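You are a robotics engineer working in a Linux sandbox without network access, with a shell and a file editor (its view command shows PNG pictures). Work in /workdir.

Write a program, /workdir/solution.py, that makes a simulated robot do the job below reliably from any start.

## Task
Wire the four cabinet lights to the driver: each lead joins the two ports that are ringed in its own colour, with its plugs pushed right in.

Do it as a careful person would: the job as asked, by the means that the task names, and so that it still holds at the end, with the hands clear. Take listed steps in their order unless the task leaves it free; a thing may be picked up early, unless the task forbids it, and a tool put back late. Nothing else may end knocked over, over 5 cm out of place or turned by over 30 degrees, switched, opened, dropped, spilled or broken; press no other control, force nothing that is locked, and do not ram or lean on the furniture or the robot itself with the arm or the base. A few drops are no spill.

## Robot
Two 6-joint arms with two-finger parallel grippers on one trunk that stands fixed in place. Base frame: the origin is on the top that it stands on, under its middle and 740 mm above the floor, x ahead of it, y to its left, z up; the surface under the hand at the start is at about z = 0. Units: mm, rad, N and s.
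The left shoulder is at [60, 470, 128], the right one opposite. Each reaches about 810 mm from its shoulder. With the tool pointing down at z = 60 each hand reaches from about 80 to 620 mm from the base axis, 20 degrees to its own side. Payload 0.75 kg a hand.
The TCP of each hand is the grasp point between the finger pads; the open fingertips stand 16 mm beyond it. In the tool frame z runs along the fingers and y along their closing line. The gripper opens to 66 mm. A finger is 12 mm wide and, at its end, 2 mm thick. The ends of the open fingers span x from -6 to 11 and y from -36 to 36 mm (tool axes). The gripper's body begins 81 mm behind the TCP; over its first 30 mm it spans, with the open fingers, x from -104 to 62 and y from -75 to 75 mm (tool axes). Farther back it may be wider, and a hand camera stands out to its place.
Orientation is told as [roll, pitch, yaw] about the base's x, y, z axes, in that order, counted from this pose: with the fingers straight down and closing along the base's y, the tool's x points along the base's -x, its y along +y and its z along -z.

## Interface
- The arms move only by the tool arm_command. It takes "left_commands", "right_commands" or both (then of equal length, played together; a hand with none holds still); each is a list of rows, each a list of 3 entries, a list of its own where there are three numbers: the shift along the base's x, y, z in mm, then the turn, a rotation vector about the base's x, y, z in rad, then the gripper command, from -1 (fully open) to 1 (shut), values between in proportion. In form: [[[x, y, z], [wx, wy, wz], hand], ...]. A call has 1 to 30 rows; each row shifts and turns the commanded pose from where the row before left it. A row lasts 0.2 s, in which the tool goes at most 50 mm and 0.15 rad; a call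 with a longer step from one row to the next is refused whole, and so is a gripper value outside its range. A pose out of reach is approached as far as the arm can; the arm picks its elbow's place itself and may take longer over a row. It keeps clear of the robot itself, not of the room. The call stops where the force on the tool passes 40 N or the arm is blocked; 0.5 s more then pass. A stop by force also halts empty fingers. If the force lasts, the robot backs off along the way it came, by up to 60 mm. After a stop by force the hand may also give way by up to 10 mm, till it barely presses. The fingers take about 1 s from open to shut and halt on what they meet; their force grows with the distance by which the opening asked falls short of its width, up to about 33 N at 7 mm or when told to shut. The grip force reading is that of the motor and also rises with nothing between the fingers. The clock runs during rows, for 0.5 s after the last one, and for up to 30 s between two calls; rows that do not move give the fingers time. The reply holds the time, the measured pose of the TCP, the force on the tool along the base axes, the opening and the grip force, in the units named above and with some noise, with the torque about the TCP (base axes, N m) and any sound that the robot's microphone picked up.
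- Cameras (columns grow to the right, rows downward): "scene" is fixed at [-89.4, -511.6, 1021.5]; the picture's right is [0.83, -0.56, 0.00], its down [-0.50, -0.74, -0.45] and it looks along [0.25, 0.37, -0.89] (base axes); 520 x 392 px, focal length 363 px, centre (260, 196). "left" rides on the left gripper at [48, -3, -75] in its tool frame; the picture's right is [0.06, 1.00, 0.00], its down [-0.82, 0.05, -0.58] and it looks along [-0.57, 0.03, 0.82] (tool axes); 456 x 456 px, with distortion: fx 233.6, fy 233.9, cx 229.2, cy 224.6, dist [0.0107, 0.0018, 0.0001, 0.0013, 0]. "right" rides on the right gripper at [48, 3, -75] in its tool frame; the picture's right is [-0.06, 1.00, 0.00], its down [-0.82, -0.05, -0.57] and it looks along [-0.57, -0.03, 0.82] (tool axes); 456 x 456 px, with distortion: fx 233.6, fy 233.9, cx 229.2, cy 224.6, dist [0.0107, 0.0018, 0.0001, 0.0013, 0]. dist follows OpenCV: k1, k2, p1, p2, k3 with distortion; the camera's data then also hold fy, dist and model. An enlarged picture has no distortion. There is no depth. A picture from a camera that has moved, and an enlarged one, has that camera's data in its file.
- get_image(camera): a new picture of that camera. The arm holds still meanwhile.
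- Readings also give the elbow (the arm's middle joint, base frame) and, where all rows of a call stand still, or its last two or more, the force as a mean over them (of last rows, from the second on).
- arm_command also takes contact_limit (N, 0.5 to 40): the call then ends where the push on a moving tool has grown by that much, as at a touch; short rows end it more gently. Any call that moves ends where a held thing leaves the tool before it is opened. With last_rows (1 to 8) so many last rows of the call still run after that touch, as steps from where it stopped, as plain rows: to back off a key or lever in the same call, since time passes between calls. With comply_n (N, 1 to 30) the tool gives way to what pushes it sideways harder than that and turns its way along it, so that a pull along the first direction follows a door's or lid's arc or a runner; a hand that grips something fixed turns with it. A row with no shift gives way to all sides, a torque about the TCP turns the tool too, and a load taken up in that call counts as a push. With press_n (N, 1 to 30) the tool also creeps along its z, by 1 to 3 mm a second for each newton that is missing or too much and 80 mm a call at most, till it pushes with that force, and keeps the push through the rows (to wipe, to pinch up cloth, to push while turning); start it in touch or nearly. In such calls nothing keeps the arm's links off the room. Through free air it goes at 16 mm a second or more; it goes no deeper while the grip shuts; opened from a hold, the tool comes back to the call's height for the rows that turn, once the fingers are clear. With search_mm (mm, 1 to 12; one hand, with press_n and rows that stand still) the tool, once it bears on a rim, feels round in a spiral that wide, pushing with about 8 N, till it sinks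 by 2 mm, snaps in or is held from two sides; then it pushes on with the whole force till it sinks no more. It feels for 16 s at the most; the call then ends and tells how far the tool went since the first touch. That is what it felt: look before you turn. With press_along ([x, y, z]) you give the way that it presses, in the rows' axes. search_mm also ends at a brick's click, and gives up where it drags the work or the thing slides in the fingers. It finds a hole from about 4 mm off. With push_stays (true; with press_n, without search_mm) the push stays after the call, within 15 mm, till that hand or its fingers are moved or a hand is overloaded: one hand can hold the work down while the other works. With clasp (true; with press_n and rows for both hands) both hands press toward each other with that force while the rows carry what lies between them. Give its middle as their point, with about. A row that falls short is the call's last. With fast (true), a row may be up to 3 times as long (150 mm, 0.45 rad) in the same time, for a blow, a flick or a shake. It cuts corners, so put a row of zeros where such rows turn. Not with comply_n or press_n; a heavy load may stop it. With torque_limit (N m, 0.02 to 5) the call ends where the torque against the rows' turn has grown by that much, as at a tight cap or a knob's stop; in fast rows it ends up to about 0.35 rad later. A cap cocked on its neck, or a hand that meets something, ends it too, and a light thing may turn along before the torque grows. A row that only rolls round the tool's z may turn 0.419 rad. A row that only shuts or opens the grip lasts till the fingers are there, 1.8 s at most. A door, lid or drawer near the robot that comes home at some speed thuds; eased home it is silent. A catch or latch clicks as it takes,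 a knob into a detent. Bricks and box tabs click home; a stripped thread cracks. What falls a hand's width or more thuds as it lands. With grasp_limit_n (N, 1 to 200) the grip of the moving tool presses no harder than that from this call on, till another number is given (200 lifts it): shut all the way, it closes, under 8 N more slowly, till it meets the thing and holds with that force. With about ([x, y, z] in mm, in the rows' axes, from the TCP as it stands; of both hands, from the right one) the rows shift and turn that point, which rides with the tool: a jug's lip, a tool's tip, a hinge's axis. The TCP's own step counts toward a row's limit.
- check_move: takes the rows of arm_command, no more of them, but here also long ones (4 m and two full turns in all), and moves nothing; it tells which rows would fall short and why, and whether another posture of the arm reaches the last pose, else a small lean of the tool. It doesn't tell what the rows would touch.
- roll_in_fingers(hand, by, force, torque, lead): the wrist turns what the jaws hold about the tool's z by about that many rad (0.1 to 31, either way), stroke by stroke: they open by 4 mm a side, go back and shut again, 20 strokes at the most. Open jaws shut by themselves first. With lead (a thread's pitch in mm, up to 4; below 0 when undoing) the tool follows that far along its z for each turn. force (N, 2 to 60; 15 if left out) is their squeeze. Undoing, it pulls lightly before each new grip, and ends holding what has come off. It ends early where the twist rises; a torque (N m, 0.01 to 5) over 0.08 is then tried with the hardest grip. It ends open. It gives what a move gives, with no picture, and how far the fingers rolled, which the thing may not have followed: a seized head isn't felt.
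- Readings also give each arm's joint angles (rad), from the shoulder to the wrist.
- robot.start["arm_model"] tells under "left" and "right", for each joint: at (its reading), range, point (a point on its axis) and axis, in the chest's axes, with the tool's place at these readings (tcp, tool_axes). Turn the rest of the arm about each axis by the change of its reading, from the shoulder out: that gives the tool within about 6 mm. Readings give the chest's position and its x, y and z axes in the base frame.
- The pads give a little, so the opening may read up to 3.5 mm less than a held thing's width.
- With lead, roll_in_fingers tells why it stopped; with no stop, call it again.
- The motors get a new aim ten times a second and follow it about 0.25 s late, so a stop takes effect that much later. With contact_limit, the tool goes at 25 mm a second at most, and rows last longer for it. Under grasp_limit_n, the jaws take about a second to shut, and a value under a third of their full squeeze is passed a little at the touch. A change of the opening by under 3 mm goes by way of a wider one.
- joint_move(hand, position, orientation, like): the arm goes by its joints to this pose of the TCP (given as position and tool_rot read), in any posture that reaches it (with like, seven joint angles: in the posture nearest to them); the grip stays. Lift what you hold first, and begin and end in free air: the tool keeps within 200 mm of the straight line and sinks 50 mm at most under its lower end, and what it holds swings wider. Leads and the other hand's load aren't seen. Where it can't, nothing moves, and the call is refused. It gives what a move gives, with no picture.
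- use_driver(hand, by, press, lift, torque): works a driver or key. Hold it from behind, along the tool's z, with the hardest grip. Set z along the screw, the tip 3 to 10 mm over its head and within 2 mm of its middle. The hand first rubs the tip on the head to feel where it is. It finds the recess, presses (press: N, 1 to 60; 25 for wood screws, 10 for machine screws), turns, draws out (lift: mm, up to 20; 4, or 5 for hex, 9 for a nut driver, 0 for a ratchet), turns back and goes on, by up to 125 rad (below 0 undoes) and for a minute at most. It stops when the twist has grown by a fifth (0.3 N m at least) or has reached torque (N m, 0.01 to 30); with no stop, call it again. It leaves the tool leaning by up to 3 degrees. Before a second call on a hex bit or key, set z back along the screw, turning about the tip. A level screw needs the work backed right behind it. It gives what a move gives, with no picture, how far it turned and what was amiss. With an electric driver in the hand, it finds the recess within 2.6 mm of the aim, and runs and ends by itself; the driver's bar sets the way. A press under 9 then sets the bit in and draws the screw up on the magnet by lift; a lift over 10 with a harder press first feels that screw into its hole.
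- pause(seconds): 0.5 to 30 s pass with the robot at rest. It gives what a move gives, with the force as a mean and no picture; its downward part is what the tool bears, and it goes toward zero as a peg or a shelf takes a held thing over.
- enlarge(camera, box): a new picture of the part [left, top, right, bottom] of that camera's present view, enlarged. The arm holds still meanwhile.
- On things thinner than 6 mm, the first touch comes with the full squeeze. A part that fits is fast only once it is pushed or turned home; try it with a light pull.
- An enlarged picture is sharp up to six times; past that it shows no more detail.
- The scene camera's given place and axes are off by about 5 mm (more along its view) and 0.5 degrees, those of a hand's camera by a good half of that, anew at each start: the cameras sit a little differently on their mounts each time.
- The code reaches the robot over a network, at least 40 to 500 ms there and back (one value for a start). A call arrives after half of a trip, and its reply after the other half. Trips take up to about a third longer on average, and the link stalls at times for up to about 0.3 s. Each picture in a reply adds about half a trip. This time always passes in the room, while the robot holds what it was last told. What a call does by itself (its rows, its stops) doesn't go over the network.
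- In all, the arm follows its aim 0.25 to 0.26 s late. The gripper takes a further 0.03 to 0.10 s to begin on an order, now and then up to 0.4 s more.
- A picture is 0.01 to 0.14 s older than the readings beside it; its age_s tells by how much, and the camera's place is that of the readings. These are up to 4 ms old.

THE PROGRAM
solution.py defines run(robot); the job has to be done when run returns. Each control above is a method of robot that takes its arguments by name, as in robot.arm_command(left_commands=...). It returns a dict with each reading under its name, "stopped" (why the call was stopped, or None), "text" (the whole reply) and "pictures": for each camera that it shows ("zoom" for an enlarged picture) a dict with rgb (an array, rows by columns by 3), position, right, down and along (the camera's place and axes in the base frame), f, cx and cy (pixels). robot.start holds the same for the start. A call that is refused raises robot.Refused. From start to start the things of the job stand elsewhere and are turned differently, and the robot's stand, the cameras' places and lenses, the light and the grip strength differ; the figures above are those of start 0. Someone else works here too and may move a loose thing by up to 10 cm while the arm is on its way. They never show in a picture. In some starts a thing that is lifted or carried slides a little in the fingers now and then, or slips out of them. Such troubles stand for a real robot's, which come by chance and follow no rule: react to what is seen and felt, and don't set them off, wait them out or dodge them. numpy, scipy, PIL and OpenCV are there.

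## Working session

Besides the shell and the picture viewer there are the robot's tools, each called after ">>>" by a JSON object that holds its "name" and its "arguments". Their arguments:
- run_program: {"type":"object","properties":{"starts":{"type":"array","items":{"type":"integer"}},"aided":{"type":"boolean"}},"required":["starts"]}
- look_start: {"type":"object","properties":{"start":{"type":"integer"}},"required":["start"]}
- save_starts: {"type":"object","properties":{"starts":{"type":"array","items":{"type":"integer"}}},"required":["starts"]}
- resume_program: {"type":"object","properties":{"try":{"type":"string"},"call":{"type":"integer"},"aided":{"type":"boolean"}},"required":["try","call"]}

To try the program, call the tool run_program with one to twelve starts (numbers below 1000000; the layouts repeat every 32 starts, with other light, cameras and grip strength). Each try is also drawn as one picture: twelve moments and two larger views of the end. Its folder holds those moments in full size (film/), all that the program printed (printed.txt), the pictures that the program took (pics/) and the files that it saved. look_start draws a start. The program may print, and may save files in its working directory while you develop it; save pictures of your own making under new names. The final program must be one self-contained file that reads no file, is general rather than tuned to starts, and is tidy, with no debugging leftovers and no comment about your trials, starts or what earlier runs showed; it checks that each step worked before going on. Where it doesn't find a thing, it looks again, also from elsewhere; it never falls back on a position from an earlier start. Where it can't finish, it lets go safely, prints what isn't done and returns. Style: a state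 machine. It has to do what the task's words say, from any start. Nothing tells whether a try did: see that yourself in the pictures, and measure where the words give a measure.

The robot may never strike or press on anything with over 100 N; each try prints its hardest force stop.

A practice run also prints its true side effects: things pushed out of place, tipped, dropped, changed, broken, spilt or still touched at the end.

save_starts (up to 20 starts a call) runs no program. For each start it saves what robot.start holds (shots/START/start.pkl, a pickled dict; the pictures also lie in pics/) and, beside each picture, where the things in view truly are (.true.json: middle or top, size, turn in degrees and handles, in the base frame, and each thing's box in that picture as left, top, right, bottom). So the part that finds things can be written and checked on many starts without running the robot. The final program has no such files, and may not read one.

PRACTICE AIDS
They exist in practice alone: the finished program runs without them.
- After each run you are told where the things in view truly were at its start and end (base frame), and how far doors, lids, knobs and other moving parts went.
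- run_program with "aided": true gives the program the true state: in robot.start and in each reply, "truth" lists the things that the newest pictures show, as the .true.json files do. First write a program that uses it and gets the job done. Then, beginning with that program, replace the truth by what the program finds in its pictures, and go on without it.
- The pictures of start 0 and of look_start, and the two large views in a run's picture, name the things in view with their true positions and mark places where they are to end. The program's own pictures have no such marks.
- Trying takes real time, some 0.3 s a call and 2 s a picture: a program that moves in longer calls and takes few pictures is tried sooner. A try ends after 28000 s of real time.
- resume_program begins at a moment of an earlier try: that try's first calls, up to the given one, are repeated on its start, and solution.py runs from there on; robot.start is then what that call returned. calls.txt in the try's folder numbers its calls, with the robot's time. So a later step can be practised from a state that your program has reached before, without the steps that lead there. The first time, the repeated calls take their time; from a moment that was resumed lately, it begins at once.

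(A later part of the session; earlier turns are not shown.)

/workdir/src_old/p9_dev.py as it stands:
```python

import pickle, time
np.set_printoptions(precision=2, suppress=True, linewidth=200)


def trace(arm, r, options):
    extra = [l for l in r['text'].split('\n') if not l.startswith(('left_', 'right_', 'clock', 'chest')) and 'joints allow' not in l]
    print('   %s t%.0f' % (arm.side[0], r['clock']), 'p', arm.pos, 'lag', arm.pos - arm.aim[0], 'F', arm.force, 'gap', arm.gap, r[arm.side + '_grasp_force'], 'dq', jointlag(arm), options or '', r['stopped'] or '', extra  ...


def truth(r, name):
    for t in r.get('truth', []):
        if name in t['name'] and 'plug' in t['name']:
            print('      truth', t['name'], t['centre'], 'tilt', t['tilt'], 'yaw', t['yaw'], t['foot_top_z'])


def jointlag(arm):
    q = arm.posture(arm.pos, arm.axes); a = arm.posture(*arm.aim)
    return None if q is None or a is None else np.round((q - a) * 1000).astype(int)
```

```bash
cd /workdir; cat src/p1b_panel.py src/p2_arm.py
```

```text
# ---------------------------------------------------------------- ports and panel

RING_OUTER, RING_INNER = 13.0, 6.1
# The ports on the panel (along it, across it, height): the driver's row, then the lights' row.
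PORTS = np.array([[u, -50.0, 42.0] for u in (-75, -25, 25, 75)]
                 + [[u, 23.0, 33.5] for u in (-150, -50, 50, 150)])


def circle(radius, count, phase=0.0):
    a = (np.arange(count) + phase) * 2 * np.pi / count
    return radius * np.stack([np.cos(a), np.sin(a), np.zeros(count)], 1)


def ring_scores(view, colour, centres, axes=np.eye(3), size=1.0):
    """How well a ring of this colour on a white ground fits at each of the centres."""
    def read(image, radius, count):
        return sample(image, view.project(centres[:, None] + circle(radius * size, count) @ axes.T))

    tint = view.tint(colour)
    band = np.minimum(np.minimum(read(tint, 8.0, 16), read(tint, 10.7, 16)), 0.45).mean(1)
    outside = read(view.whiteness(), 14.3, 16).mean(1)
    inside = np.minimum(read(tint, 4.0, 6), 0.45).mean(1)
    return band / 0.45 * (0.3 + 0.7 * outside) * (1 - 0.5 * inside / 0.45)


def fit_rings(view, origin, axes, rings, prior, reaches):
    """Fit the pose of a set of rings, each given as (colour, centre in the set's own frame).
    Gives the pose and, for each ring, the share of its edge that was found in place."""
    spokes = circle(1.0, 36)
    tangents = np.cross(UP, spokes)
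    shares = np.zeros(len(rings))
    for reach in reaches:
        model, found, normals, good, owner, scales = [], [], [], [], [], []
        for k, (colour, centre) in enumerate(rings):
            scale = view.pixels_per_mm(origin + axes @ centre)
            for radius, way, every in ((RING_OUTER, 1, 1), (RING_INNER, -1, 2)):
                local = centre + radius * spokes[::every]
                pixels, normal = image_normals(view, origin + local @ axes.T,
                                               way * spokes[::every] @ axes.T, tangents[::every] @ axes.T)
                edge, clear, beyond = find_edges(view, colour, pixels, normal, max(reach * scale, 1.5))
                white = (np.ptp(beyond, axis=1) < 0.3 * beyond.max(1)) & (beyond.max(1) > 90)
                for store, value in ((model, local), (found, edge), (normals, normal), (good, clear & white)):
                    store.append(value)
                owner.append(np.full(len(local), k))
                scales.append(np.full(len(local), scale))
        model, found, normals, good, owner, scales = map(np.concatenate, (model, found, normals, good, owner, scales))
        if good.sum() < 12:
            return origin, axes, np.zeros(len(rings))
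        pivot = model[good].mean(0)
        tolerance = np.maximum(0.5, 0.25 * reach * scales) if reach > 0.7 else 0.5

        def varied(x, origin=origin, axes=axes, pivot=pivot):
            turned = turn(0.02 * x[3:]) @ axes
            return origin + axes @ pivot + x[:3] - turned @ pivot, turned

        def misses(x):
            o, a = varied(x)
            return ((view.project(o + model @ a.T) - found) * normals).sum(1)

        def cost(x):
            miss = (misses(x) / tolerance)[good]
            return np.r_[np.sign(miss) * np.sqrt(np.log1p(miss ** 2)), prior(*varied(x)), 0.01 * x]

        x = least_squares(cost, np.zeros(6), method="lm", max_nfev=120).x
        close = good & (np.abs(misses(x)) < np.maximum(1.0, 0.2 * scales))
        shares = np.array([close[owner == k].mean() for k in range(len(rings))])
        origin, axes = varied(x)
    return origin, axes, shares


class Port:
    def __init__(self, centre, normal, quality):
        self.centre, self.normal, self.quality = centre, normal, quality


def find_port(view, colour, near, normal, radius):
    """The ring of this colour within `radius` mm of `near`, or None."""
    axes = shortest_turn(UP, normal)
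    sight = unit(near - view.pos)
    frame = np.linalg.svd(sight[None])[2]
    across = np.arange(-radius, radius + 0.1, 1.2)
    deep = np.arange(-radius, radius + 0.1, 6.0) if radius > 6 else np.array([-3.0, 0.0, 3.0])
    centres = near + np.stack(np.meshgrid(deep, across, across), -1).reshape(-1, 3) @ frame
    scores = ring_scores(view, colour, centres, axes)
    if scores.max() < 0.25:
        return None

    def prior(_, fitted):
        return np.r_[np.cross(fitted[:, 2], normal) / 0.05, fitted[:, 0] @ axes[:, 1] / 0.001]

    centre, fitted, shares = fit_rings(view, centres[np.argmax(scores)], axes, [(colour, np.zeros(3))],
                                       prior, (2.0, 1.2, 0.7, 0.4))
    return Port(centre, fitted[:, 2], shares[0]) if shares[0] > 0.3 else None


class Panel:
    """The panel's pose and the colour of each of its ports."""

    def __init__(self, origin, axes, colours):
        self.origin, self.axes, self.colours = origin, axes, colours

    def place(self, local):
        return self.origin + np.asarray(local) @ self.axes.T

    def local(self, points):
        return (np.asarray(points) - self.origin) @ self.axes

    def port(self, index):
        return self.place(PORTS[index])


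def rings_in(view):
    """The rings that a picture from above shows, as (colour, place, score)."""
    rings = []
    for colour in HUES:
        rows, columns = np.nonzero(view.tint(colour) > 0.3)
        if not len(rows):
            continue
        spots = view.on_level(np.c_[columns, rows], 38.0)
        spots = spots[np.linalg.norm(spots - view.pos, axis=1) < 600]
        spots = np.unique(np.round(spots / [4, 4, 1]), axis=0) * [4, 4, 1]
        spots = (spots[:, None] + circle(9.0, 8)).reshape(-1, 3)
        spots = np.unique(np.round(spots / [1.5, 1.5, 1]), axis=0) * [1.5, 1.5, 1]
        if not len(spots):
            continue
        scores = np.max([ring_scores(view, colour, spots, size=s) for s in (0.92, 1.0, 1.08)], 0)
        for _ in range(3):
            i = int(np.argmax(scores))
            if scores[i] < 0.3:
                break
            rings.append((colour, spots[i], scores[i]))
            scores[np.linalg.norm(spots - spots[i], axis=1) < 25] = 0
    return rings


def find_panel(view, colours):
    """The panel in a picture from above, or None. `colours` holds the ports' colours as far
    as they are known; the panel that comes back knows those of the rings seen too."""
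    rings = rings_in(view)
    best, best_score = None, 0.0
    places = np.array([r[1] for r in rings])
    flat = np.array([r[1][0] + 1j * r[1][1] for r in rings])
    slots = PORTS[:, 0] + 1j * PORTS[:, 1]
    for (a, b), (i, j) in itertools.product(itertools.combinations(range(len(rings)), 2),
                                            itertools.permutations(range(len(PORTS)), 2)):
        gain = (flat[b] - flat[a]) / (slots[j] - slots[i])
        if not 0.85 < abs(gain) < 1.18:
            continue
        away = np.abs((flat[a] + (slots - slots[i]) * gain)[:, None] - flat)
        pairs = [(s, r) for s, r in enumerate(away.argmin(1))
                 if away[s, r] < 14 and colours[s] in (None, rings[r][0])]
        score = sum(1 - away[s, r] / 40 for s, r in pairs)
        if score > best_score and len(pairs) >= 4 and pairs[0][0] < 4 <= pairs[-1][0]:
            best, best_score = (pairs, np.angle(gain)), score
    if best is None:
        return None
    pairs, yaw = best
    seen, matched = np.array(pairs).T
    axes = rot_z(yaw)
    origin = places[matched].mean(0) - axes @ PORTS[seen].mean(0)
    pixels = view.project(places[matched])

    def prior(o, a):
        return np.r_[np.cross(a[:, 2], UP) / 0.05, o[2] / 15.0]

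    def cost(x):
        o, a = origin + x[:3], turn(x[3:]) @ axes
        return np.r_[(view.project(o + PORTS[seen] @ a.T) - pixels).ravel() / 1.5, prior(o, a)]

    x = least_squares(cost, np.zeros(6), loss="soft_l1").x
    origin, axes, shares = fit_rings(view, origin + x[:3], turn(x[3:]) @ axes,
                                     [(rings[r][0], PORTS[s]) for s, r in pairs], prior, (2.5, 1.5, 0.7))
    if (shares > 0.3).sum() < 4:
        return None
    colours = list(colours)
    for (s, r), share in zip(pairs, shares):
        if share > 0.3:
            colours[s] = rings[r][0]
    return Panel(origin, axes, colours)



def port_is_empty(view, colour, centre):
    """Whether the picture shows a port's ring with nothing of its colour in the middle."""
    middle = sample(view.tint(colour), view.project(centre + np.vstack([circle(1.5, 4), circle(4.0, 12)])))
    return ring_scores(view, colour, centre[None])[0] > 0.45 and (middle > 0.25).mean() < 0.4


def height_in_port(view, colour, port):
    """How high over the ring the face of the plug in it stands; None if no plug stands there."""
    def prior(plug):
        return np.r_[np.cross(plug.face - port.centre, port.normal) / 1.0, np.cross(plug.axis, port.normal) / 0.03]

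    def usable(_, names):
        return np.isin(names, ["sleeve", "rear"])

    fits = [fit_plug(view, colour, Plug(port.centre + port.normal * height, -port.normal), prior,
                     (3.0, 1.5, 0.8), usable) for height in (0, 4, 8)]
    best = max(fits, key=lambda plug: plug.quality)
    return (best.face - port.centre) @ port.normal if best.quality > 0.5 else None


# ---------------------------------------------------------------- arms

UPPER_ARM, FOREARM, HAND = np.array([59.55, 0.0, 300.0]), 300.0, 199.7
MOVING_JOINTS = [0, 1, 3, 4, 5, 6]
JOINT_PLAY = np.array([5.0, 8.0, 6.0, 1.5, 1.5, 2.0]) * 1e-3   # how far friction lets a joint trail
FULL_GAP = 66.0
FINGER_CORNER = np.array([8.5, 0.0, 15.0])     # the fingertips' corner on the camera's side
FINGER_HEEL = np.array([-4.0, 0.0, 15.5])      # and the one on the other side


def line(start, end, step):
    """Tool poses on the straight way from one pose to another, the first left out."""
    shift, spin = end[0] - start[0], rotvec_of(end[1] @ start[1].T)
    n = int(max(1, np.ceil(norm(shift) / step), np.ceil(norm(spin) / 0.12)))
    return [(start[0] + shift * k / n, turn(spin * k / n) @ start[1]) for k in range(1, n + 1)]


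class Arm:
    """One arm: its readings, its kinematics, its camera and its moves."""

    def __init__(self, robot, side, sounds):
        self.robot, self.side, self.sounds = robot, side, sounds
        self.way = 1 if side == "left" else -1
        model = robot.start["arm_model"][side]
        self.limits = np.array(model["range"])[MOVING_JOINTS]
        self.shoulder = np.array(model["point"][1]) + robot.start["chest position"]
        self.grip = -1.0
        self.trail = np.zeros(6)
        self.read(robot.start)
        self.lens = View(robot.start["pictures"][side])
        self.mount = (self.axes.T @ (self.lens.pos - self.pos), self.axes.T @ self.lens.axes)
        self.mount_errors = []

    def read(self, reply):
        side = self.side
        self.pos = np.array(reply[side + "_position"], float)
        self.axes = Rotation.from_euler("xyz", reply[side + "_tool_rot"]).as_matrix() @ FINGERS_DOWN
        self.joints = np.array(reply[side + "_joint angles"])[MOVING_JOINTS]
        self.gap = float(reply[side + "_finger_gap"])
        self.sounds += re.findall(r"snap|pop", " ".join(re.findall(r"heard:.*", reply.get("text", ""))))

    @property
    def pose(self):
        return self.pos, self.axes

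    def in_tool(self, plug):
        return plug.moved(self.axes.T, -self.axes.T @ self.pos)

    def in_base(self, plug):
        return plug.moved(self.axes, self.pos)

    # kinematics

    def forward(self, q):
        axes = rot_z(-self.way * q[0]) @ rot_y(q[1])
        elbow = self.shoulder + axes @ UPPER_ARM
        axes = axes @ rot_y(q[2])
        wrist = elbow + axes[:, 2] * FOREARM
        axes = axes @ rot_z(-self.way * q[3]) @ rot_y(q[4]) @ rot_z(-self.way * q[5])
        return wrist + axes[:, 2] * HAND, axes

    def inverse(self, pose):
        """The joint angles for a tool pose, with the wrist bent downward; None out of reach."""
        pos, axes = pose
        wrist = pos - axes[:, 2] * HAND - self.shoulder
        upper, kink = norm(UPPER_ARM), np.arctan2(UPPER_ARM[0], UPPER_ARM[2])
        cosine = (wrist @ wrist - upper ** 2 - FOREARM ** 2) / (2 * upper * FOREARM)
        if abs(cosine) >= 1:
            return None
        bend, waist = np.arccos(cosine), bearing(wrist)
        lift = (np.arctan2(norm(wrist[:2]), wrist[2])
                - np.arctan2(FOREARM * np.sin(bend), upper + FOREARM * cosine) - kink)
        m = (rot_z(waist) @ rot_y(lift + bend + kink)).T @ axes
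        return np.array([-self.way * waist, lift, bend + kink, -self.way * np.arctan2(m[1, 2], m[0, 2]),
                         np.arccos(np.clip(m[2, 2], -1, 1)), -self.way * np.arctan2(m[2, 1], -m[2, 0])])

    def ease(self, pose):
        """How far a pose keeps the joints from their ends and from a straight elbow or wrist, in rad."""
        q = self.inverse(pose)
        if q is None:
            return -1.0
        return min((q - self.limits[:, 0]).min(), (self.limits[:, 1] - q).min(), q[2] - 0.5, q[4] - 0.2)

    def sweep(self, start, end):
        """Tool poses along a straight line in joint space."""
        q0, q1, n = self.inverse(start), self.inverse(end), 1
        while True:
            path = [self.forward(q0 + (q1 - q0) * k / n) for k in range(n + 1)]
            excess = max(max(norm(b[0] - a[0]) / 30, norm(rotvec_of(b[1] @ a[1].T)) / 0.135)
                         for a, b in zip(path, path[1:]))
            if excess <= 1:
                return path[1:]
            n = max(n + 1, int(n * excess))

    # moves

    def rows(self, start, path):
        return [[(b[0] - a[0]).tolist(), rotvec_of(b[1] @ a[1].T).tolist(), self.grip]
                for a, b in zip([start] + path, path)]

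    def command(self, rows, **options):
        reply = self.robot.arm_command(**{self.side + "_commands": rows}, **options)
        self.read(reply)
        return reply

    def can_follow(self, path):
        rows = self.rows(self.pose, path[::-(len(path) // 30 + 1)][::-1])
        return "fall short" not in self.robot.check_move(**{self.side + "_commands": rows})["text"]

    def follow(self, path):
        """Move the tool from where it stands through the poses of `path`."""
        poses = [self.pose] + path
        postures = [q for q in map(self.inverse, poses) if q is not None]
        for change in np.diff(postures, axis=0):
            self.trail = np.clip(self.trail + change / JOINT_PLAY, -1, 1)
        for first in range(0, len(path), 30):
            reply = self.command(self.rows(poses[first], path[first:first + 30]))
            if reply["stopped"] or "out of reach" in reply["text"]:
                self.trail = np.zeros(6)
                raise Trouble("a move of the %s arm ended early" % self.side)

    def nudge(self, pose, step=12.0):
        """A short straight move that allows for the play of each joint that has to turn back."""
        now, goal = self.inverse(self.pose), self.inverse(pose)
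        if now is not None and goal is not None:
            ways = np.where(np.abs(goal - now) > 0.0012, np.sign(goal - now), self.trail)
            pose = self.forward(goal + JOINT_PLAY * (ways - self.trail))
        self.follow(line(self.pose, pose, step))

    def shift(self, by, step=12.0):
        self.nudge((self.pos + by, self.axes), step)

    def set_gap(self, gap, rest=5):
        self.grip = float(np.clip(1 - 2 * gap / FULL_GAP, -1, 1))
        self.command(self.rows(self.pose, [self.pose] * rest))

    def press(self, direction, force, **options):
        self.command(self.rows(self.pose, [self.pose] * 6), press_n=force,
                     press_along=direction.tolist(), **options)
        self.trail = np.zeros(6)

    # pictures

    def mount_error(self):
        return np.median(self.mount_errors, axis=0) if self.mount_errors else np.zeros(3)

    def take(self, picture):
        view = View(picture)
        self.axes = view.axes @ self.mount[1].T
        self.pos = view.pos - self.axes @ self.mount[0]
        view.pos = view.pos + self.axes @ self.mount_error()
        return view

    def pixels_from(self, pose, points):
        """Where the hand's camera would show these points with the tool at `pose`."""
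        local = ((np.asarray(points) - pose[0]) @ pose[1] - self.mount[0]) @ self.mount[1]
        return self.lens.project(self.lens.pos + local @ self.lens.axes.T)

    def would_see(self, pose, points):
        """Which points are in the picture from `pose` and not behind the open fingers."""
        pixels = self.pixels_from(pose, points)
        column, row = (pixels - self.lens.centre).T
        return self.lens.shows(pixels, 14) & ((row < -62) | (np.abs(column) < 80 + 0.4 * row))

    def look(self):
        return self.take(self.robot.get_image(camera=self.side)["pictures"][self.side])

    def zoom(self, point, half_width):
        """An enlarged picture round a point, `half_width` mm to each side of it."""
        depth = (self.axes.T @ (point - self.pos) - self.mount[0]) @ self.mount[1][:, 2]
        half = float(np.clip(half_width * self.lens.focal[0] / max(depth, 20.0), 38, 226))
        centre = np.clip(self.pixels_from(self.pose, point), half, self.lens.size - half)
        box = np.r_[centre - half, centre + half].round().astype(int).tolist()
        return self.take(self.robot.enlarge(camera=self.side, box=box)["pictures"]["zoom"])

    def learn_mount(self, view):
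        """Note how far off its given place the camera sits, if the open fingertips stand out."""
        corners = []
        for sign in (-1, 1):
            expected = view.project(self.pos + self.axes @ (FINGER_CORNER + [0, sign * self.gap / 2, 0]))
            half = int(13 * view.pixels_per_mm(self.pos))
            left, top = (expected - half).astype(int)
            light = view.rgb[top:top + 2 * half, left:left + 2 * half].max(2)
            light = cv2.resize(light, None, fx=4, fy=4, interpolation=cv2.INTER_CUBIC)
            ground, finger = np.percentile(light, [50, 10])
            if ground < finger + 30:
                return
            dark = (light < 0.6 * ground + 0.4 * finger).astype(np.uint8)
            _, labels, stats, _ = cv2.connectedComponentsWithStats(dark)
            rows, columns = np.nonzero(labels == 1 + np.argmax(stats[1:, cv2.CC_STAT_AREA]))
            i = np.argmax(-rows - 0.7 * sign * columns)
            corners.append((np.array([columns[i], rows[i]]) + 0.5) / 4 - 0.5 + [left, top])
        rays = view.rays(corners) @ self.axes
        between, span = np.stack([rays[1], -rays[0]], 1), [0, self.gap + 0.3, 0]
        depths = np.linalg.lstsq(between, span, rcond=None)[0]
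        seen = self.axes.T @ (view.pos - self.pos) + (rays[1] * depths[0] + rays[0] * depths[1]) / 2
        error = self.mount_error() + FINGER_CORNER - seen
        if norm(between @ depths - span) < 1.5 and norm(error) < 12:
            self.mount_errors.append(error)

    def held_plug(self, view, colour, guess, doubt=0.12):
        """The plug between the fingers, in the tool frame, starting from `guess` in that frame,
        whose angle is right to `doubt` rad."""
        def usable(points, names):
            local = (points - self.pos) @ self.axes
            beyond_tips = (local - FINGER_CORNER) @ guess.axis > 0.6
            behind = (local - FINGER_HEEL) @ [0.96, 0, -0.29] < -1.0
            return (names != "flank") | beyond_tips | behind

        def prior(plug):
            local = self.in_tool(plug)
            return [local.middle[1] / 0.7, local.axis[1] / 0.015, np.cross(local.axis, guess.axis)[1] / doubt]

        best = Plug(guess.face, guess.axis)
        for slide, reach in ((0, 2.0), (4, 3.0), (-4, 3.0), (8, 3.0), (-8, 3.0)):
            start = self.in_base(Plug(guess.at(slide), guess.axis))
            plug = self.in_tool(fit_plug(view, colour, start, prior, (reach, 1.5, 0.8, 0.4), usable))
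            best = max(best, plug, key=lambda p: p.quality)
            if best.quality > 0.8:
                break
        return best
```

```bash
cd /workdir; cat src/p3_room.py; cat src/p9_dev.py
```

```text
# ---------------------------------------------------------------- room and routes

WALL_X, ARM_BASE_RADIUS, POLE_RADIUS = 680.0, 112.0, 50.0
# What stands on the panel, as boxes in its frame: middle (along, across), half sizes, height.
PANEL_BOXES = np.array([[0, 0, 200, 100, 10], [0, -59.5, 118, 27.5, 42]]
                       + [[u, 23, 16, 16, 33.5] for u in PORTS[4:, 0]]
                       + [[u, 67, 26, 26, 24] for u in PORTS[4:, 0]], float)
STANDING_HEIGHT = 50.0     # a seated plug with the stiff end of its cable


def hand_points(gap):
    """Points on the hand's outline in the tool frame: the fingers, and the rest."""
    fingers = [[x, sign * (gap / 2 + y), 15 - 96 * t]
               for t in (0, 0.12, 0.25, 0.4, 0.55, 0.75, 1) for sign in (-1, 1)
               for x in (-4 - 12 * t, 8.5 + 8 * t) for y in (0, 2 + 32 * t)]
    rail = itertools.product((-24, 24), np.linspace(-75, 75, 7), (-81, -111))
    camera = itertools.product((38, 62), (-15, 0, 15), (-68, -95))
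    bracket = [[x, y, z] for x, z in ((-102, -96), (-100, -125), (-75, -90), (-50, -95)) for y in (-21, 0, 21)]
    wrist = [point + [0, 0, z] for z in (-140, -190) for point in circle(45, 8)]
    return np.array(fingers), np.array(list(rail) + list(camera) + bracket + wrist, float)


class Room:
    """What the hands have to keep clear of."""

    def __init__(self):
        self.panel = None
        self.seated = set()

    def boxes(self):
        plugs = [[u, v, 7, 7, z + STANDING_HEIGHT] for u, v, z in PORTS[sorted(self.seated)]]
        return np.array(list(PANEL_BOXES) + plugs)

    def from_panel(self, points, boxes=None):
        """Each point's distance from the panel and all that stands on it."""
        if self.panel is None:
            return points[:, 2] - 90.0
        boxes = self.boxes() if boxes is None else boxes
        local = (points - self.panel.origin) @ rot_z(bearing(self.panel.axes[:, 0]))
        beyond = np.concatenate([np.abs(local[:, None, :2] - boxes[:, :2]) - boxes[:, 2:4],
                                 (local[:, None, 2] - boxes[:, 4])[..., None]], -1)
        return (np.linalg.norm(np.maximum(beyond, 0), axis=-1) + np.minimum(beyond.max(-1), 0)).min(1)

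    def clearance(self, arm, pose, points):
        """The least room that these points of the hand have with the tool at `pose`."""
        points = pose[0] + points @ pose[1].T
        own_base = np.linalg.norm(points[:, :2] - arm.shoulder[:2], axis=1) - ARM_BASE_RADIUS
        pole = np.linalg.norm(points[:, :2], axis=1) - POLE_RADIUS
        return min(self.from_panel(points).min(), points[:, 2].min(), WALL_X + 15 - points[:, 0].max(),
                   own_base.min() + 15, pole.min())

    def route(self, arm, goal, levels):
        """A way up to the first of the `levels` that is clear, across, and down to `goal`; or None."""
        points = np.vstack(hand_points(FULL_GAP * (1 - arm.grip) / 2))
        for level in levels:
            lift, drop = [(np.r_[pos[:2], max(pos[2], level)], axes) for pos, axes in (arm.pose, goal)]
            if arm.ease(goal) < 0 or arm.ease(drop) < 0 or arm.inverse(lift) is None:
                continue
            across = arm.sweep(lift, drop)
            ends = min(self.clearance(arm, pose, points) for pose in (lift, drop))
            if min(self.clearance(arm, pose, points) for pose in across) < np.clip(ends - 3, 10, 25):
                continue
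            path = ((line(arm.pose, lift, 25) if level > arm.pos[2] else []) + across
                    + (line(drop, goal, 18) if level > goal[0][2] else []))
            if arm.can_follow(path):
                return path
        return None


def grasp_pose(plug, angle):
    """The tool pose that takes a loose plug just behind its face, at `angle` to the tool's x."""
    azimuth = bearing(plug.axis * np.cos(angle))
    slope = np.arctan2(-plug.axis[2], plug.axis @ heading(azimuth))
    axes = leaning(azimuth, slope - angle)
    down = np.cross(axes[:, 1], -plug.axis) * np.sign(np.cos(angle))
    corner, heel = axes @ FINGER_CORNER, axes @ FINGER_HEEL
    front = max(corner @ plug.axis, heel @ plug.axis)
    pos = plug.at(-4.5 - front) + down * (8.5 - max(corner @ down, heel @ down))
    too_low = plug.bottom - 1.0 - (pos[2] + min(corner[2], heel[2]))
    return pos - down * max(too_low, 0) / max(-down[2], 0.5), axes


def plugging_pose(held, port, azimuth, height, tilt=0.0):
    """The tool pose that puts the held plug's tip `height` over a port, along its axis
    or, by `tilt`, with the camera raised."""
    axes = leaning(azimuth, np.pi / 2 - np.arctan2(held.axis[2], held.axis[0]))
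    axes = shortest_turn(axes @ held.axis, -port.normal) @ axes @ rot_y(tilt)
    return port.centre + port.normal * height - axes @ held.tip, axes


# ======== development tracing only
import pickle, time, functools, sys, traceback
np.set_printoptions(precision=1, suppress=True, linewidth=200)
CLOCK = [0.0, 0]
Plug.__repr__ = lambda p: 'Plug(%s brg %.0f dip %.0f q%.2f)' % (p.face, np.degrees(bearing(p.axis)), np.degrees(p.dip), p.quality)
def held_str(h): return 'held %s ang %.1f ahead %.1f q%.2f' % (h.face, np.degrees(np.arctan2(h.axis[2], h.axis[0])), (h.face - FINGER_CORNER) @ h.axis, h.quality)

def _wrap(owner, name, after=None, before=None):
    f = getattr(owner, name) if not isinstance(owner, dict) else owner[name]
    @functools.wraps(f)
    def g(*a, **k):
        if before: before(*a, **k)
        r = f(*a, **k)
        if after: after(r, *a, **k)
        return r
    if isinstance(owner, dict): owner[name] = g
    else: setattr(owner, name, g)

def _cmd(r, arm, rows, **o):
    CLOCK[0] = r['clock']
    extra = [l for l in r['text'].split('\n') if not l.startswith(('left_', 'right_', 'clock', 'chest')) and 'joints allow' not in l]
    if VERBOSE or extra or o:
        print('      %s t%.0f n%d' % (arm.side[0], r['clock'], len(rows)), arm.pos, 'F', np.array(r[arm.side + '_force']), 'gap', arm.gap, 'q5 %.2f' % arm.joints[4], [e[:110] for e in extra] or '')
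VERBOSE = False
_wrap(Arm, 'command', _cmd)
def _take(r, arm, pic): CLOCK[1] += 1
_wrap(Arm, 'take', _take)
for _n in 'start scout survey choose find approach grasp lay_down carry align insert release recover finish reseat unplug'.split():
    if hasattr(Wiring, _n):
        _wrap(Wiring, _n, before=lambda w, _n=_n: print('== %s t%.0f pic%d %s %s %s' % (_n, CLOCK[0], CLOCK[1], w.arm.side, w.colour, w.index)))
_wrap(Wiring, 'spot_plugs', lambda r, w, v, c: print('   spot', c, r))
_wrap(Wiring, 'see_again', lambda r, w, p, *a: print('   again', r, 'tool', w.arm.pos))
_wrap(Arm, 'held_plug', lambda r, *a: print('   ', held_str(r)))
_wrap(Arm, 'learn_mount', lambda r, a, v: print('   mount', a.mount_errors[-1:], len(a.mount_errors)))
def _off(w):
    d = w.arm.in_base(w.held).tip - w.port.centre; h = d @ w.port.normal; l = (d - h * w.port.normal) @ rot_z(w.azimuth)
    return 'off along %.1f across %.1f h %.1f' % (l[0], l[1], h)
_wrap(Wiring, 'sight_port', lambda r, w, *a: print('    port', w.port.centre, 'q%.2f' % w.port.quality, _off(w), 'az %.0f' % np.degrees(w.azimuth)))
_wrap(Wiring, 'release', before=lambda w: print('    SEATED', w.colour, _off(w)))
_wrap(Wiring, 'grasp', before=lambda w: print('    angle %.0f' % np.degrees(w.angle)))
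_wrap(globals(), 'find_panel', lambda r, *a: print('   panel', r and (r.origin, round(np.degrees(bearing(r.axes[:, 0]))), ''.join((c or '?')[0] for c in r.colours))))
_wrap(globals(), 'height_in_port', lambda r, *a: print('    height_in_port', r if r is None else round(r, 1)))
```

```bash
cd /workdir; cat src/p4_job.py
```

```text
# ---------------------------------------------------------------- the job

GOOD_ANGLES = rad([40, 35])       # of a plug to the tool's x: it can be plugged in from such a grip
SPARE_ANGLES = rad([20, 0, 180])  # grips for tight places; the plug is then laid down and taken anew
PICK_GAP = 27.0
LEAD_REACH = 200.0                # how far from its seated end a lead's other plug may be laid
PLUGGING_FORCE = 14.0
MOST_SETBACKS = 24


class Wiring:
    """A state machine: each state is a method that does one step, checks it and gives the next."""

    def __init__(self, robot):
        self.robot = robot
        self.sounds = []
        self.arms = [Arm(robot, side, self.sounds) for side in ("left", "right")]
        self.room = Room()
        self.colours = [None] * len(PORTS)
        self.last_seen = {}
        self.setbacks = 0
        self.colour = self.index = self.port = self.azimuth = None
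        self.plugs, self.held, self.floor = [], None, 0.0

    def run(self):
        state = self.start
        while state:
            try:
                state = state()
            except (Trouble, self.robot.Refused) as trouble:
                print("Setback:", trouble)
                self.setbacks += 1
                state = self.recover if self.setbacks <= MOST_SETBACKS else self.finish

    # helpers

    def go(self, goal, levels=(0, 150, 190, 230)):
        path = self.room.route(self.arm, goal, levels)
        if path:
            self.arm.follow(path)
        return bool(path)

    def park(self):
        arm = self.arm
        if not self.go((np.array([330.0, 400.0 * arm.way, 230.0]), FINGERS_DOWN)):
            raise Trouble("the %s arm has no way to its rest" % arm.side)

    def look_at(self, points, distance, attempt=0):
        """A picture of these points from above; each attempt takes it from another side."""
        arm, middle = self.arm, points.mean(0)
        now, options = arm.inverse(arm.pose), []
        for azimuth, lean, sight, side in itertools.product(rad(np.arange(0, 360, 20)), rad([0, -18, -36]),
                                                            rad([8, 28]), rad([-15, 0, 15])):
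            axes = leaning(azimuth, lean)
            ray = axes @ unit([-np.sin(sight), np.sin(side), np.cos(sight)])
            pose = (middle - ray * distance - axes @ arm.mount[0], axes)
            if arm.ease(pose) > 0.12 and pose[0][2] > 150:
                cost = (12 * (1 - arm.would_see(pose, points).mean()) + 3 * angle_between(ray, -UP)
                        + 0.3 * norm(arm.inverse(pose) - now) + np.cos(azimuth - 2.1 * attempt) * (attempt > 0))
                options.append((cost, pose))
        body = hand_points(FULL_GAP)[1]
        for _, pose in sorted(options, key=lambda option: option[0])[:60]:
            if self.room.clearance(arm, pose, body) > 25 and self.go(pose):
                return arm.look()
        raise Trouble("the %s arm has no place to look from" % arm.side)

    def ports_of(self, colour):
        return [i for i, c in enumerate(self.colours) if c == colour]

    def anchor(self):
        """Where the present lead's seated end is, if it has one."""
        seated = [i for i in self.ports_of(self.colour) if i in self.room.seated]
        return self.room.panel.port(seated[0]) if seated else None

    def spot_plugs(self, view, colour):
        """The loose plugs of a colour in a wide picture, each checked in an enlarged one."""
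        panel = self.room.panel
        fixed = [] if panel is None else [panel.port(i) + UP * height for i in self.ports_of(colour)
                                          for height in ((0, 15, 30) if i in self.room.seated else (0,))]

        def may_be(plug):
            sight = plug.middle - view.pos
            return all(angle_between(sight, point - view.pos) * norm(sight) > 15 for point in fixed)

        plugs, zoomed = [], []
        for guess in filter(may_be, plug_candidates(view, colour, 9.0, 10)):
            if len(zoomed) < 4 and all(norm(guess.middle - place) > 48 for place in zoomed):
                zoomed.append(guess.middle)
                for plug in loose_plugs(self.arm.zoom(guess.middle, 75), colour, (9.0,), may_be):
                    if all(norm(plug.middle - other.middle) > 11 for other in plugs):
                        plugs.append(plug)
            if len(plugs) + len(self.room.seated & set(self.ports_of(colour))) >= 2:
                break
        return plugs

    def see_again(self, plug, half_width=42):
        view = self.arm.zoom(plug.middle, half_width)
        found = loose_plugs(view, self.colour, (plug.middle[2],), lambda p: norm(p.middle - plug.middle) < 32)
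        if not found:
            raise Trouble("the %s plug isn't where it was" % self.colour)
        return min(found, key=lambda p: norm(p.middle - plug.middle) + 20 * angle_between(p.axis, plug.axis))

    def grasp_room(self, pose):
        """By how much a grasp has more room than it needs."""
        body = hand_points(PICK_GAP)[1]
        from_panel = self.room.from_panel(pose[0] + body @ pose[1].T).min()
        return min(self.room.clearance(self.arm, pose, body) - 12, from_panel - 20, 200 * self.arm.ease(pose) - 20)

    def check_grip(self):
        if not 8.0 < self.arm.gap < 16.0:
            self.held = None
            raise Trouble("the %s plug isn't between the fingers" % self.colour)

    def grip_will_do(self):
        held = self.held
        ahead = (held.face - FINGER_CORNER) @ held.axis
        return held.quality > 0.5 and 1.8 < ahead < 14 and rad(29) < np.arctan2(held.axis[2], held.axis[0]) < rad(70)

    def sight_port(self, radius, half_width):
        """Measure the held plug and its port in one picture."""
        arm = self.arm
        self.check_grip()
        view = arm.zoom((arm.in_base(self.held).tail + self.port.centre - UP * 8) / 2, half_width)
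        held = arm.held_plug(view, self.colour, self.held, 0.004)
        port = find_port(view, self.colour, self.port.centre, self.port.normal, radius)
        if port is None or held.quality < 0.5:
            raise Trouble("the %s plug and its port can't be made out" % self.colour)
        self.room.panel.origin += port.centre - self.room.panel.port(self.index)
        self.held, self.port = held, port

    def tip_offset(self):
        """How far the pin's tip is beside the port's axis, and how high over the port."""
        offset = self.arm.in_base(self.held).tip - self.port.centre
        return norm(np.cross(offset, self.port.normal)), offset @ self.port.normal

    def steer(self, height, within):
        for _ in range(4):
            self.arm.nudge(plugging_pose(self.held, self.port, self.azimuth, height), 8.0)
            aside, above = self.tip_offset()
            if aside < within and abs(above - height) < 2.5:
                break

    def lower_to_touch(self, most):
        arm, start, stalls = self.arm, self.arm.pose, 0
        while stalls < 2 and arm.pos[2] > start[0][2] - most:
            before = arm.pos[2]
            arm.nudge((np.r_[start[0][:2], before - 3.5], start[1]), 3.5)
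            stalls = stalls + 1 if before - arm.pos[2] < 1.2 else 0

    # states

    def start(self):
        for self.arm in self.arms:
            self.arm.set_gap(FULL_GAP, 1)
            self.park()
        return self.scout

    def scout(self):
        """Each hand looks over its own side of the bench for leads."""
        for self.arm in self.arms:
            area = np.array([[x, y * self.arm.way, 0.0] for x in (220, 340, 460, 580) for y in (290, 410, 530)])
            view = self.look_at(area, 320)
            self.arm.learn_mount(view)
            for colour in HUES:
                if colour not in self.last_seen:
                    plugs = self.spot_plugs(view, colour)
                    if plugs:
                        self.last_seen[colour] = np.mean([plug.middle for plug in plugs], 0)
            self.park()
        return self.survey

    def survey(self):
        """Find the panel, its ports' colours and which ports are empty."""
        self.arm.set_gap(FULL_GAP, 1)
        panel = self.room.panel or Panel(np.array([320.0, 0.0, 0.0]), rot_z(-np.pi / 2), self.colours)
        for attempt in range(6):
            view = self.look_at(panel.place(PORTS), 300, attempt)
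            seen = find_panel(view, self.colours)
            if seen:
                panel = self.room.panel = seen
                self.colours = seen.colours
                self.room.seated -= {i for i in self.room.seated
                                     if port_is_empty(view, self.colours[i], seen.port(i))}
                if all(self.colours):
                    return self.choose
        raise Trouble("the panel's ports can't be made out")

    def choose(self):
        """Finish the lead that is begun; else take the one that reaches farthest in, outer port first."""
        jobs = []
        for colour in HUES:
            empty = [i for i in self.ports_of(colour) if i not in self.room.seated]
            if empty:
                place = self.last_seen.get(colour, self.room.panel.port(empty[0]))
                arm = self.arms[int(place[1] < 0)]
                depth = {i: -self.room.panel.port(i)[1] * arm.way for i in empty}
                jobs.append((len(empty), arm is not self.arm, -max(depth.values()), min(empty, key=depth.get), arm))
        if not jobs:
            return self.finish
        *_, self.index, arm = min(jobs, key=lambda job: job[:4])
        self.colour = self.colours[self.index]
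        if arm is self.arm:
            return self.find
        self.park()
        self.arm = arm
        return self.survey

    def find(self):
        """Look for the lead's loose plugs: where they should be, and then all about."""
        arm, anchor = self.arm, self.anchor()
        first = self.last_seen.get(self.colour, np.array([380.0, 400.0 * arm.way, 0.0]))
        if anchor is not None:
            first = anchor + 190 * unit((first - anchor) * [1, 1, 0])
        places = [first, first] + [np.array([x, y * arm.way, 0.0]) for y in (280, 80, 460) for x in (290, 460)]
        for attempt, place in enumerate(places):
            view = self.look_at(place * [1, 1, 0] + np.vstack([circle(50, 4), circle(110, 8)]), 290, attempt)
            arm.learn_mount(view)
            self.plugs = self.spot_plugs(view, self.colour)
            if self.plugs:
                self.last_seen[self.colour] = self.plugs[0].middle
                return self.approach
        raise Trouble("no loose %s plug is to be seen" % self.colour)

    def approach(self):
        """Bring the open fingers over the plug that is easiest to take."""
        arm, options = self.arm, []
        for plug in self.plugs:
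            for rank, angle in enumerate(np.r_[GOOD_ANGLES, SPARE_ANGLES]):
                room = self.grasp_room(grasp_pose(plug, angle))
                if room > 0:
                    options.append((rank - plug.quality - min(room, 10) / 20, angle, plug))
        arm.set_gap(PICK_GAP, 1)
        for _, angle, plug in sorted(options, key=lambda option: option[0]):
            pos, axes = grasp_pose(plug, angle)
            if self.go((pos + UP * 70, axes)):
                plug = self.see_again(plug, 55)
                pos, axes = grasp_pose(plug, angle)
                arm.nudge((pos + UP * 24, axes))
                self.plugs, self.angle = [plug], angle
                return self.grasp
        raise Trouble("no grip on the %s plug is within reach" % self.colour)

    def grasp(self):
        """Go down round the plug, shut the fingers and lift it."""
        arm, plug = self.arm, self.plugs[0]
        for attempt in range(4):
            plug = self.see_again(plug)
            pos, axes = grasp_pose(plug, self.angle)
            off = pos - arm.pos
            if attempt and norm(off[:2]) < 1.6 and off[2] > -2.2:
                break
            arm.nudge((pos, axes), 6.0)
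        self.floor, taken = plug.bottom, arm.in_tool(plug)
        self.held = Plug(taken.face * [1, 0, 1], taken.axis * [1, 0, 1])
        arm.set_gap(0.0, 6)
        self.check_grip()
        arm.shift(UP * 55)
        self.check_grip()
        if self.angle > np.pi / 2:
            return self.lay_down
        self.held = arm.held_plug(arm.zoom(arm.in_base(self.held).at(-12), 32), self.colour, self.held)
        return self.carry if self.grip_will_do() else self.lay_down

    def lay_down(self):
        """Lay the held plug on the bench where there is room for a good grip."""
        arm, anchor, options = self.arm, self.anchor(), []
        now = arm.in_base(self.held)
        angle = np.arctan2(self.held.axis[2], self.held.axis[0])
        for x, y, way in itertools.product(range(200, 561, 30), range(0, 521, 30), rad(np.arange(0, 360, 20))):
            plug = Plug([x, y * arm.way, BODY_RADIUS], heading(way))
            if anchor is not None and norm(plug.at(-70) - anchor) > LEAD_REACH - 40:
                continue
            cost = norm((plug.middle - now.middle)[:2]) + 70 * angle_between(plug.axis, now.axis)
            options.append((cost, plug))
        for _, plug in sorted(options, key=lambda option: option[0]):
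            if (self.room.from_panel(np.array([plug.tip, plug.tail])).min() < 35
                    or self.grasp_room(grasp_pose(plug, GOOD_ANGLES[0])) < 8):
                continue
            axes = grasp_pose(plug, angle)[1]
            pos = plug.face - axes @ self.held.face
            if self.grasp_room((pos, axes)) > 0 and self.go((pos + UP * 45, axes), (0, 100, 130, 160)):
                break
        else:
            raise Trouble("there is no room to lay the %s plug down" % self.colour)
        arm.nudge((pos + UP * 10, axes))
        self.lower_to_touch(25)
        plug, self.held = arm.in_base(self.held), None
        self.last_seen[self.colour] = plug.middle
        arm.set_gap(PICK_GAP - 7)
        if abs(angle) > np.pi / 2:
            arm.shift(UP * 70)
            return self.survey
        self.plugs, self.angle = [plug], GOOD_ANGLES[0]
        pos, axes = grasp_pose(plug, self.angle)
        arm.nudge((pos + UP * 5, axes))
        return self.grasp

    def carry(self):
        """Bring the plug over its port, with the hand on the side that has most room."""
        arm, room, options = self.arm, self.room, []
        self.port = Port(room.panel.port(self.index), UP, 0.0)
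        fingers, body = hand_points(2 * BODY_RADIUS)
        standing = room.boxes()[len(PANEL_BOXES):]
        for azimuth in rad(np.arange(0, 360, 10)):
            home = plugging_pose(self.held, self.port, azimuth, -PIN_LENGTH)
            over = plugging_pose(self.held, self.port, azimuth, 38, rad(15))
            ease = min(arm.ease(home), arm.ease(over))
            free = room.clearance(arm, home, body)
            if ease < 0.05 or free < 5:
                continue
            aside = 45.0
            if len(standing):
                aside = min(aside, room.from_panel(home[0] + np.vstack([fingers, body]) @ home[1].T, standing).min())
            cost = (-aside - min(free, 20) - 60 * min(ease, 0.3)
                    + 8 * abs(wrap(azimuth - arm.way * np.pi / 2)))
            options.append((cost, azimuth, over))
        levels = (130, 160, 190) if self.anchor() is not None else (150, 190)
        for _, self.azimuth, over in sorted(options, key=lambda option: option[0]):
            if self.go(over, levels):
                self.sight_port(40, 75)
                return self.align
        raise Trouble("the %s port is out of reach" % self.colour)

    def align(self):
        """Steer the pin over the hole by what the camera sees."""
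        self.steer(16, 2.0)
        self.sight_port(12, 42)
        for _ in range(3):
            if not self.grip_will_do():
                self.arm.shift(UP * 50)
                return self.lay_down
            self.steer(4, 0.8)
            self.sight_port(6, 36)
            if self.tip_offset()[0] < 1.3:
                break
        return self.insert

    def insert(self):
        """Set the pin into the hole and push the plug home till it snaps."""
        arm = self.arm
        self.sounds.clear()
        arm.nudge(plugging_pose(self.held, self.port, self.azimuth, -3), 3.0)
        arm.press(-self.port.normal, PLUGGING_FORCE, search_mm=4)
        self.check_grip()
        view = arm.zoom(self.port.centre + UP * 16, 36)
        self.port = find_port(view, self.colour, self.port.centre, self.port.normal, 6) or self.port
        height = height_in_port(view, self.colour, self.port)
        if self.sounds[-1:] == ["snap"] and (height is None or height < 3):
            return self.release
        arm.shift(UP * 25)
        raise Trouble("the %s plug didn't go into its port" % self.colour)

    def release(self):
        """Let go, draw the fingers back from the plug and its cable, and see that it stands."""
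        arm = self.arm
        arm.set_gap(PICK_GAP - 3)
        self.held = None
        self.room.seated.add(self.index)
        arm.shift(UP * 6)
        arm.shift(-45 * arm.axes[:, 2])
        view = arm.zoom(self.port.centre + UP * 16, 40)
        port = find_port(view, self.colour, self.port.centre, self.port.normal, 10)
        height = port and height_in_port(view, self.colour, port)
        arm.shift(-25 * arm.axes[:, 2] + UP * 60, 25.0)
        return self.survey

    def recover(self):
        return None

    def finish(self):
        for self.arm in self.arms:
            self.park()
        missing = [self.colours[i] or "unknown" for i in range(len(PORTS)) if i not in self.room.seated]
        print("Not plugged in: " + ", ".join(missing) if missing else "All four lights are wired.")


def run(robot):
    Wiring(robot).run()
```

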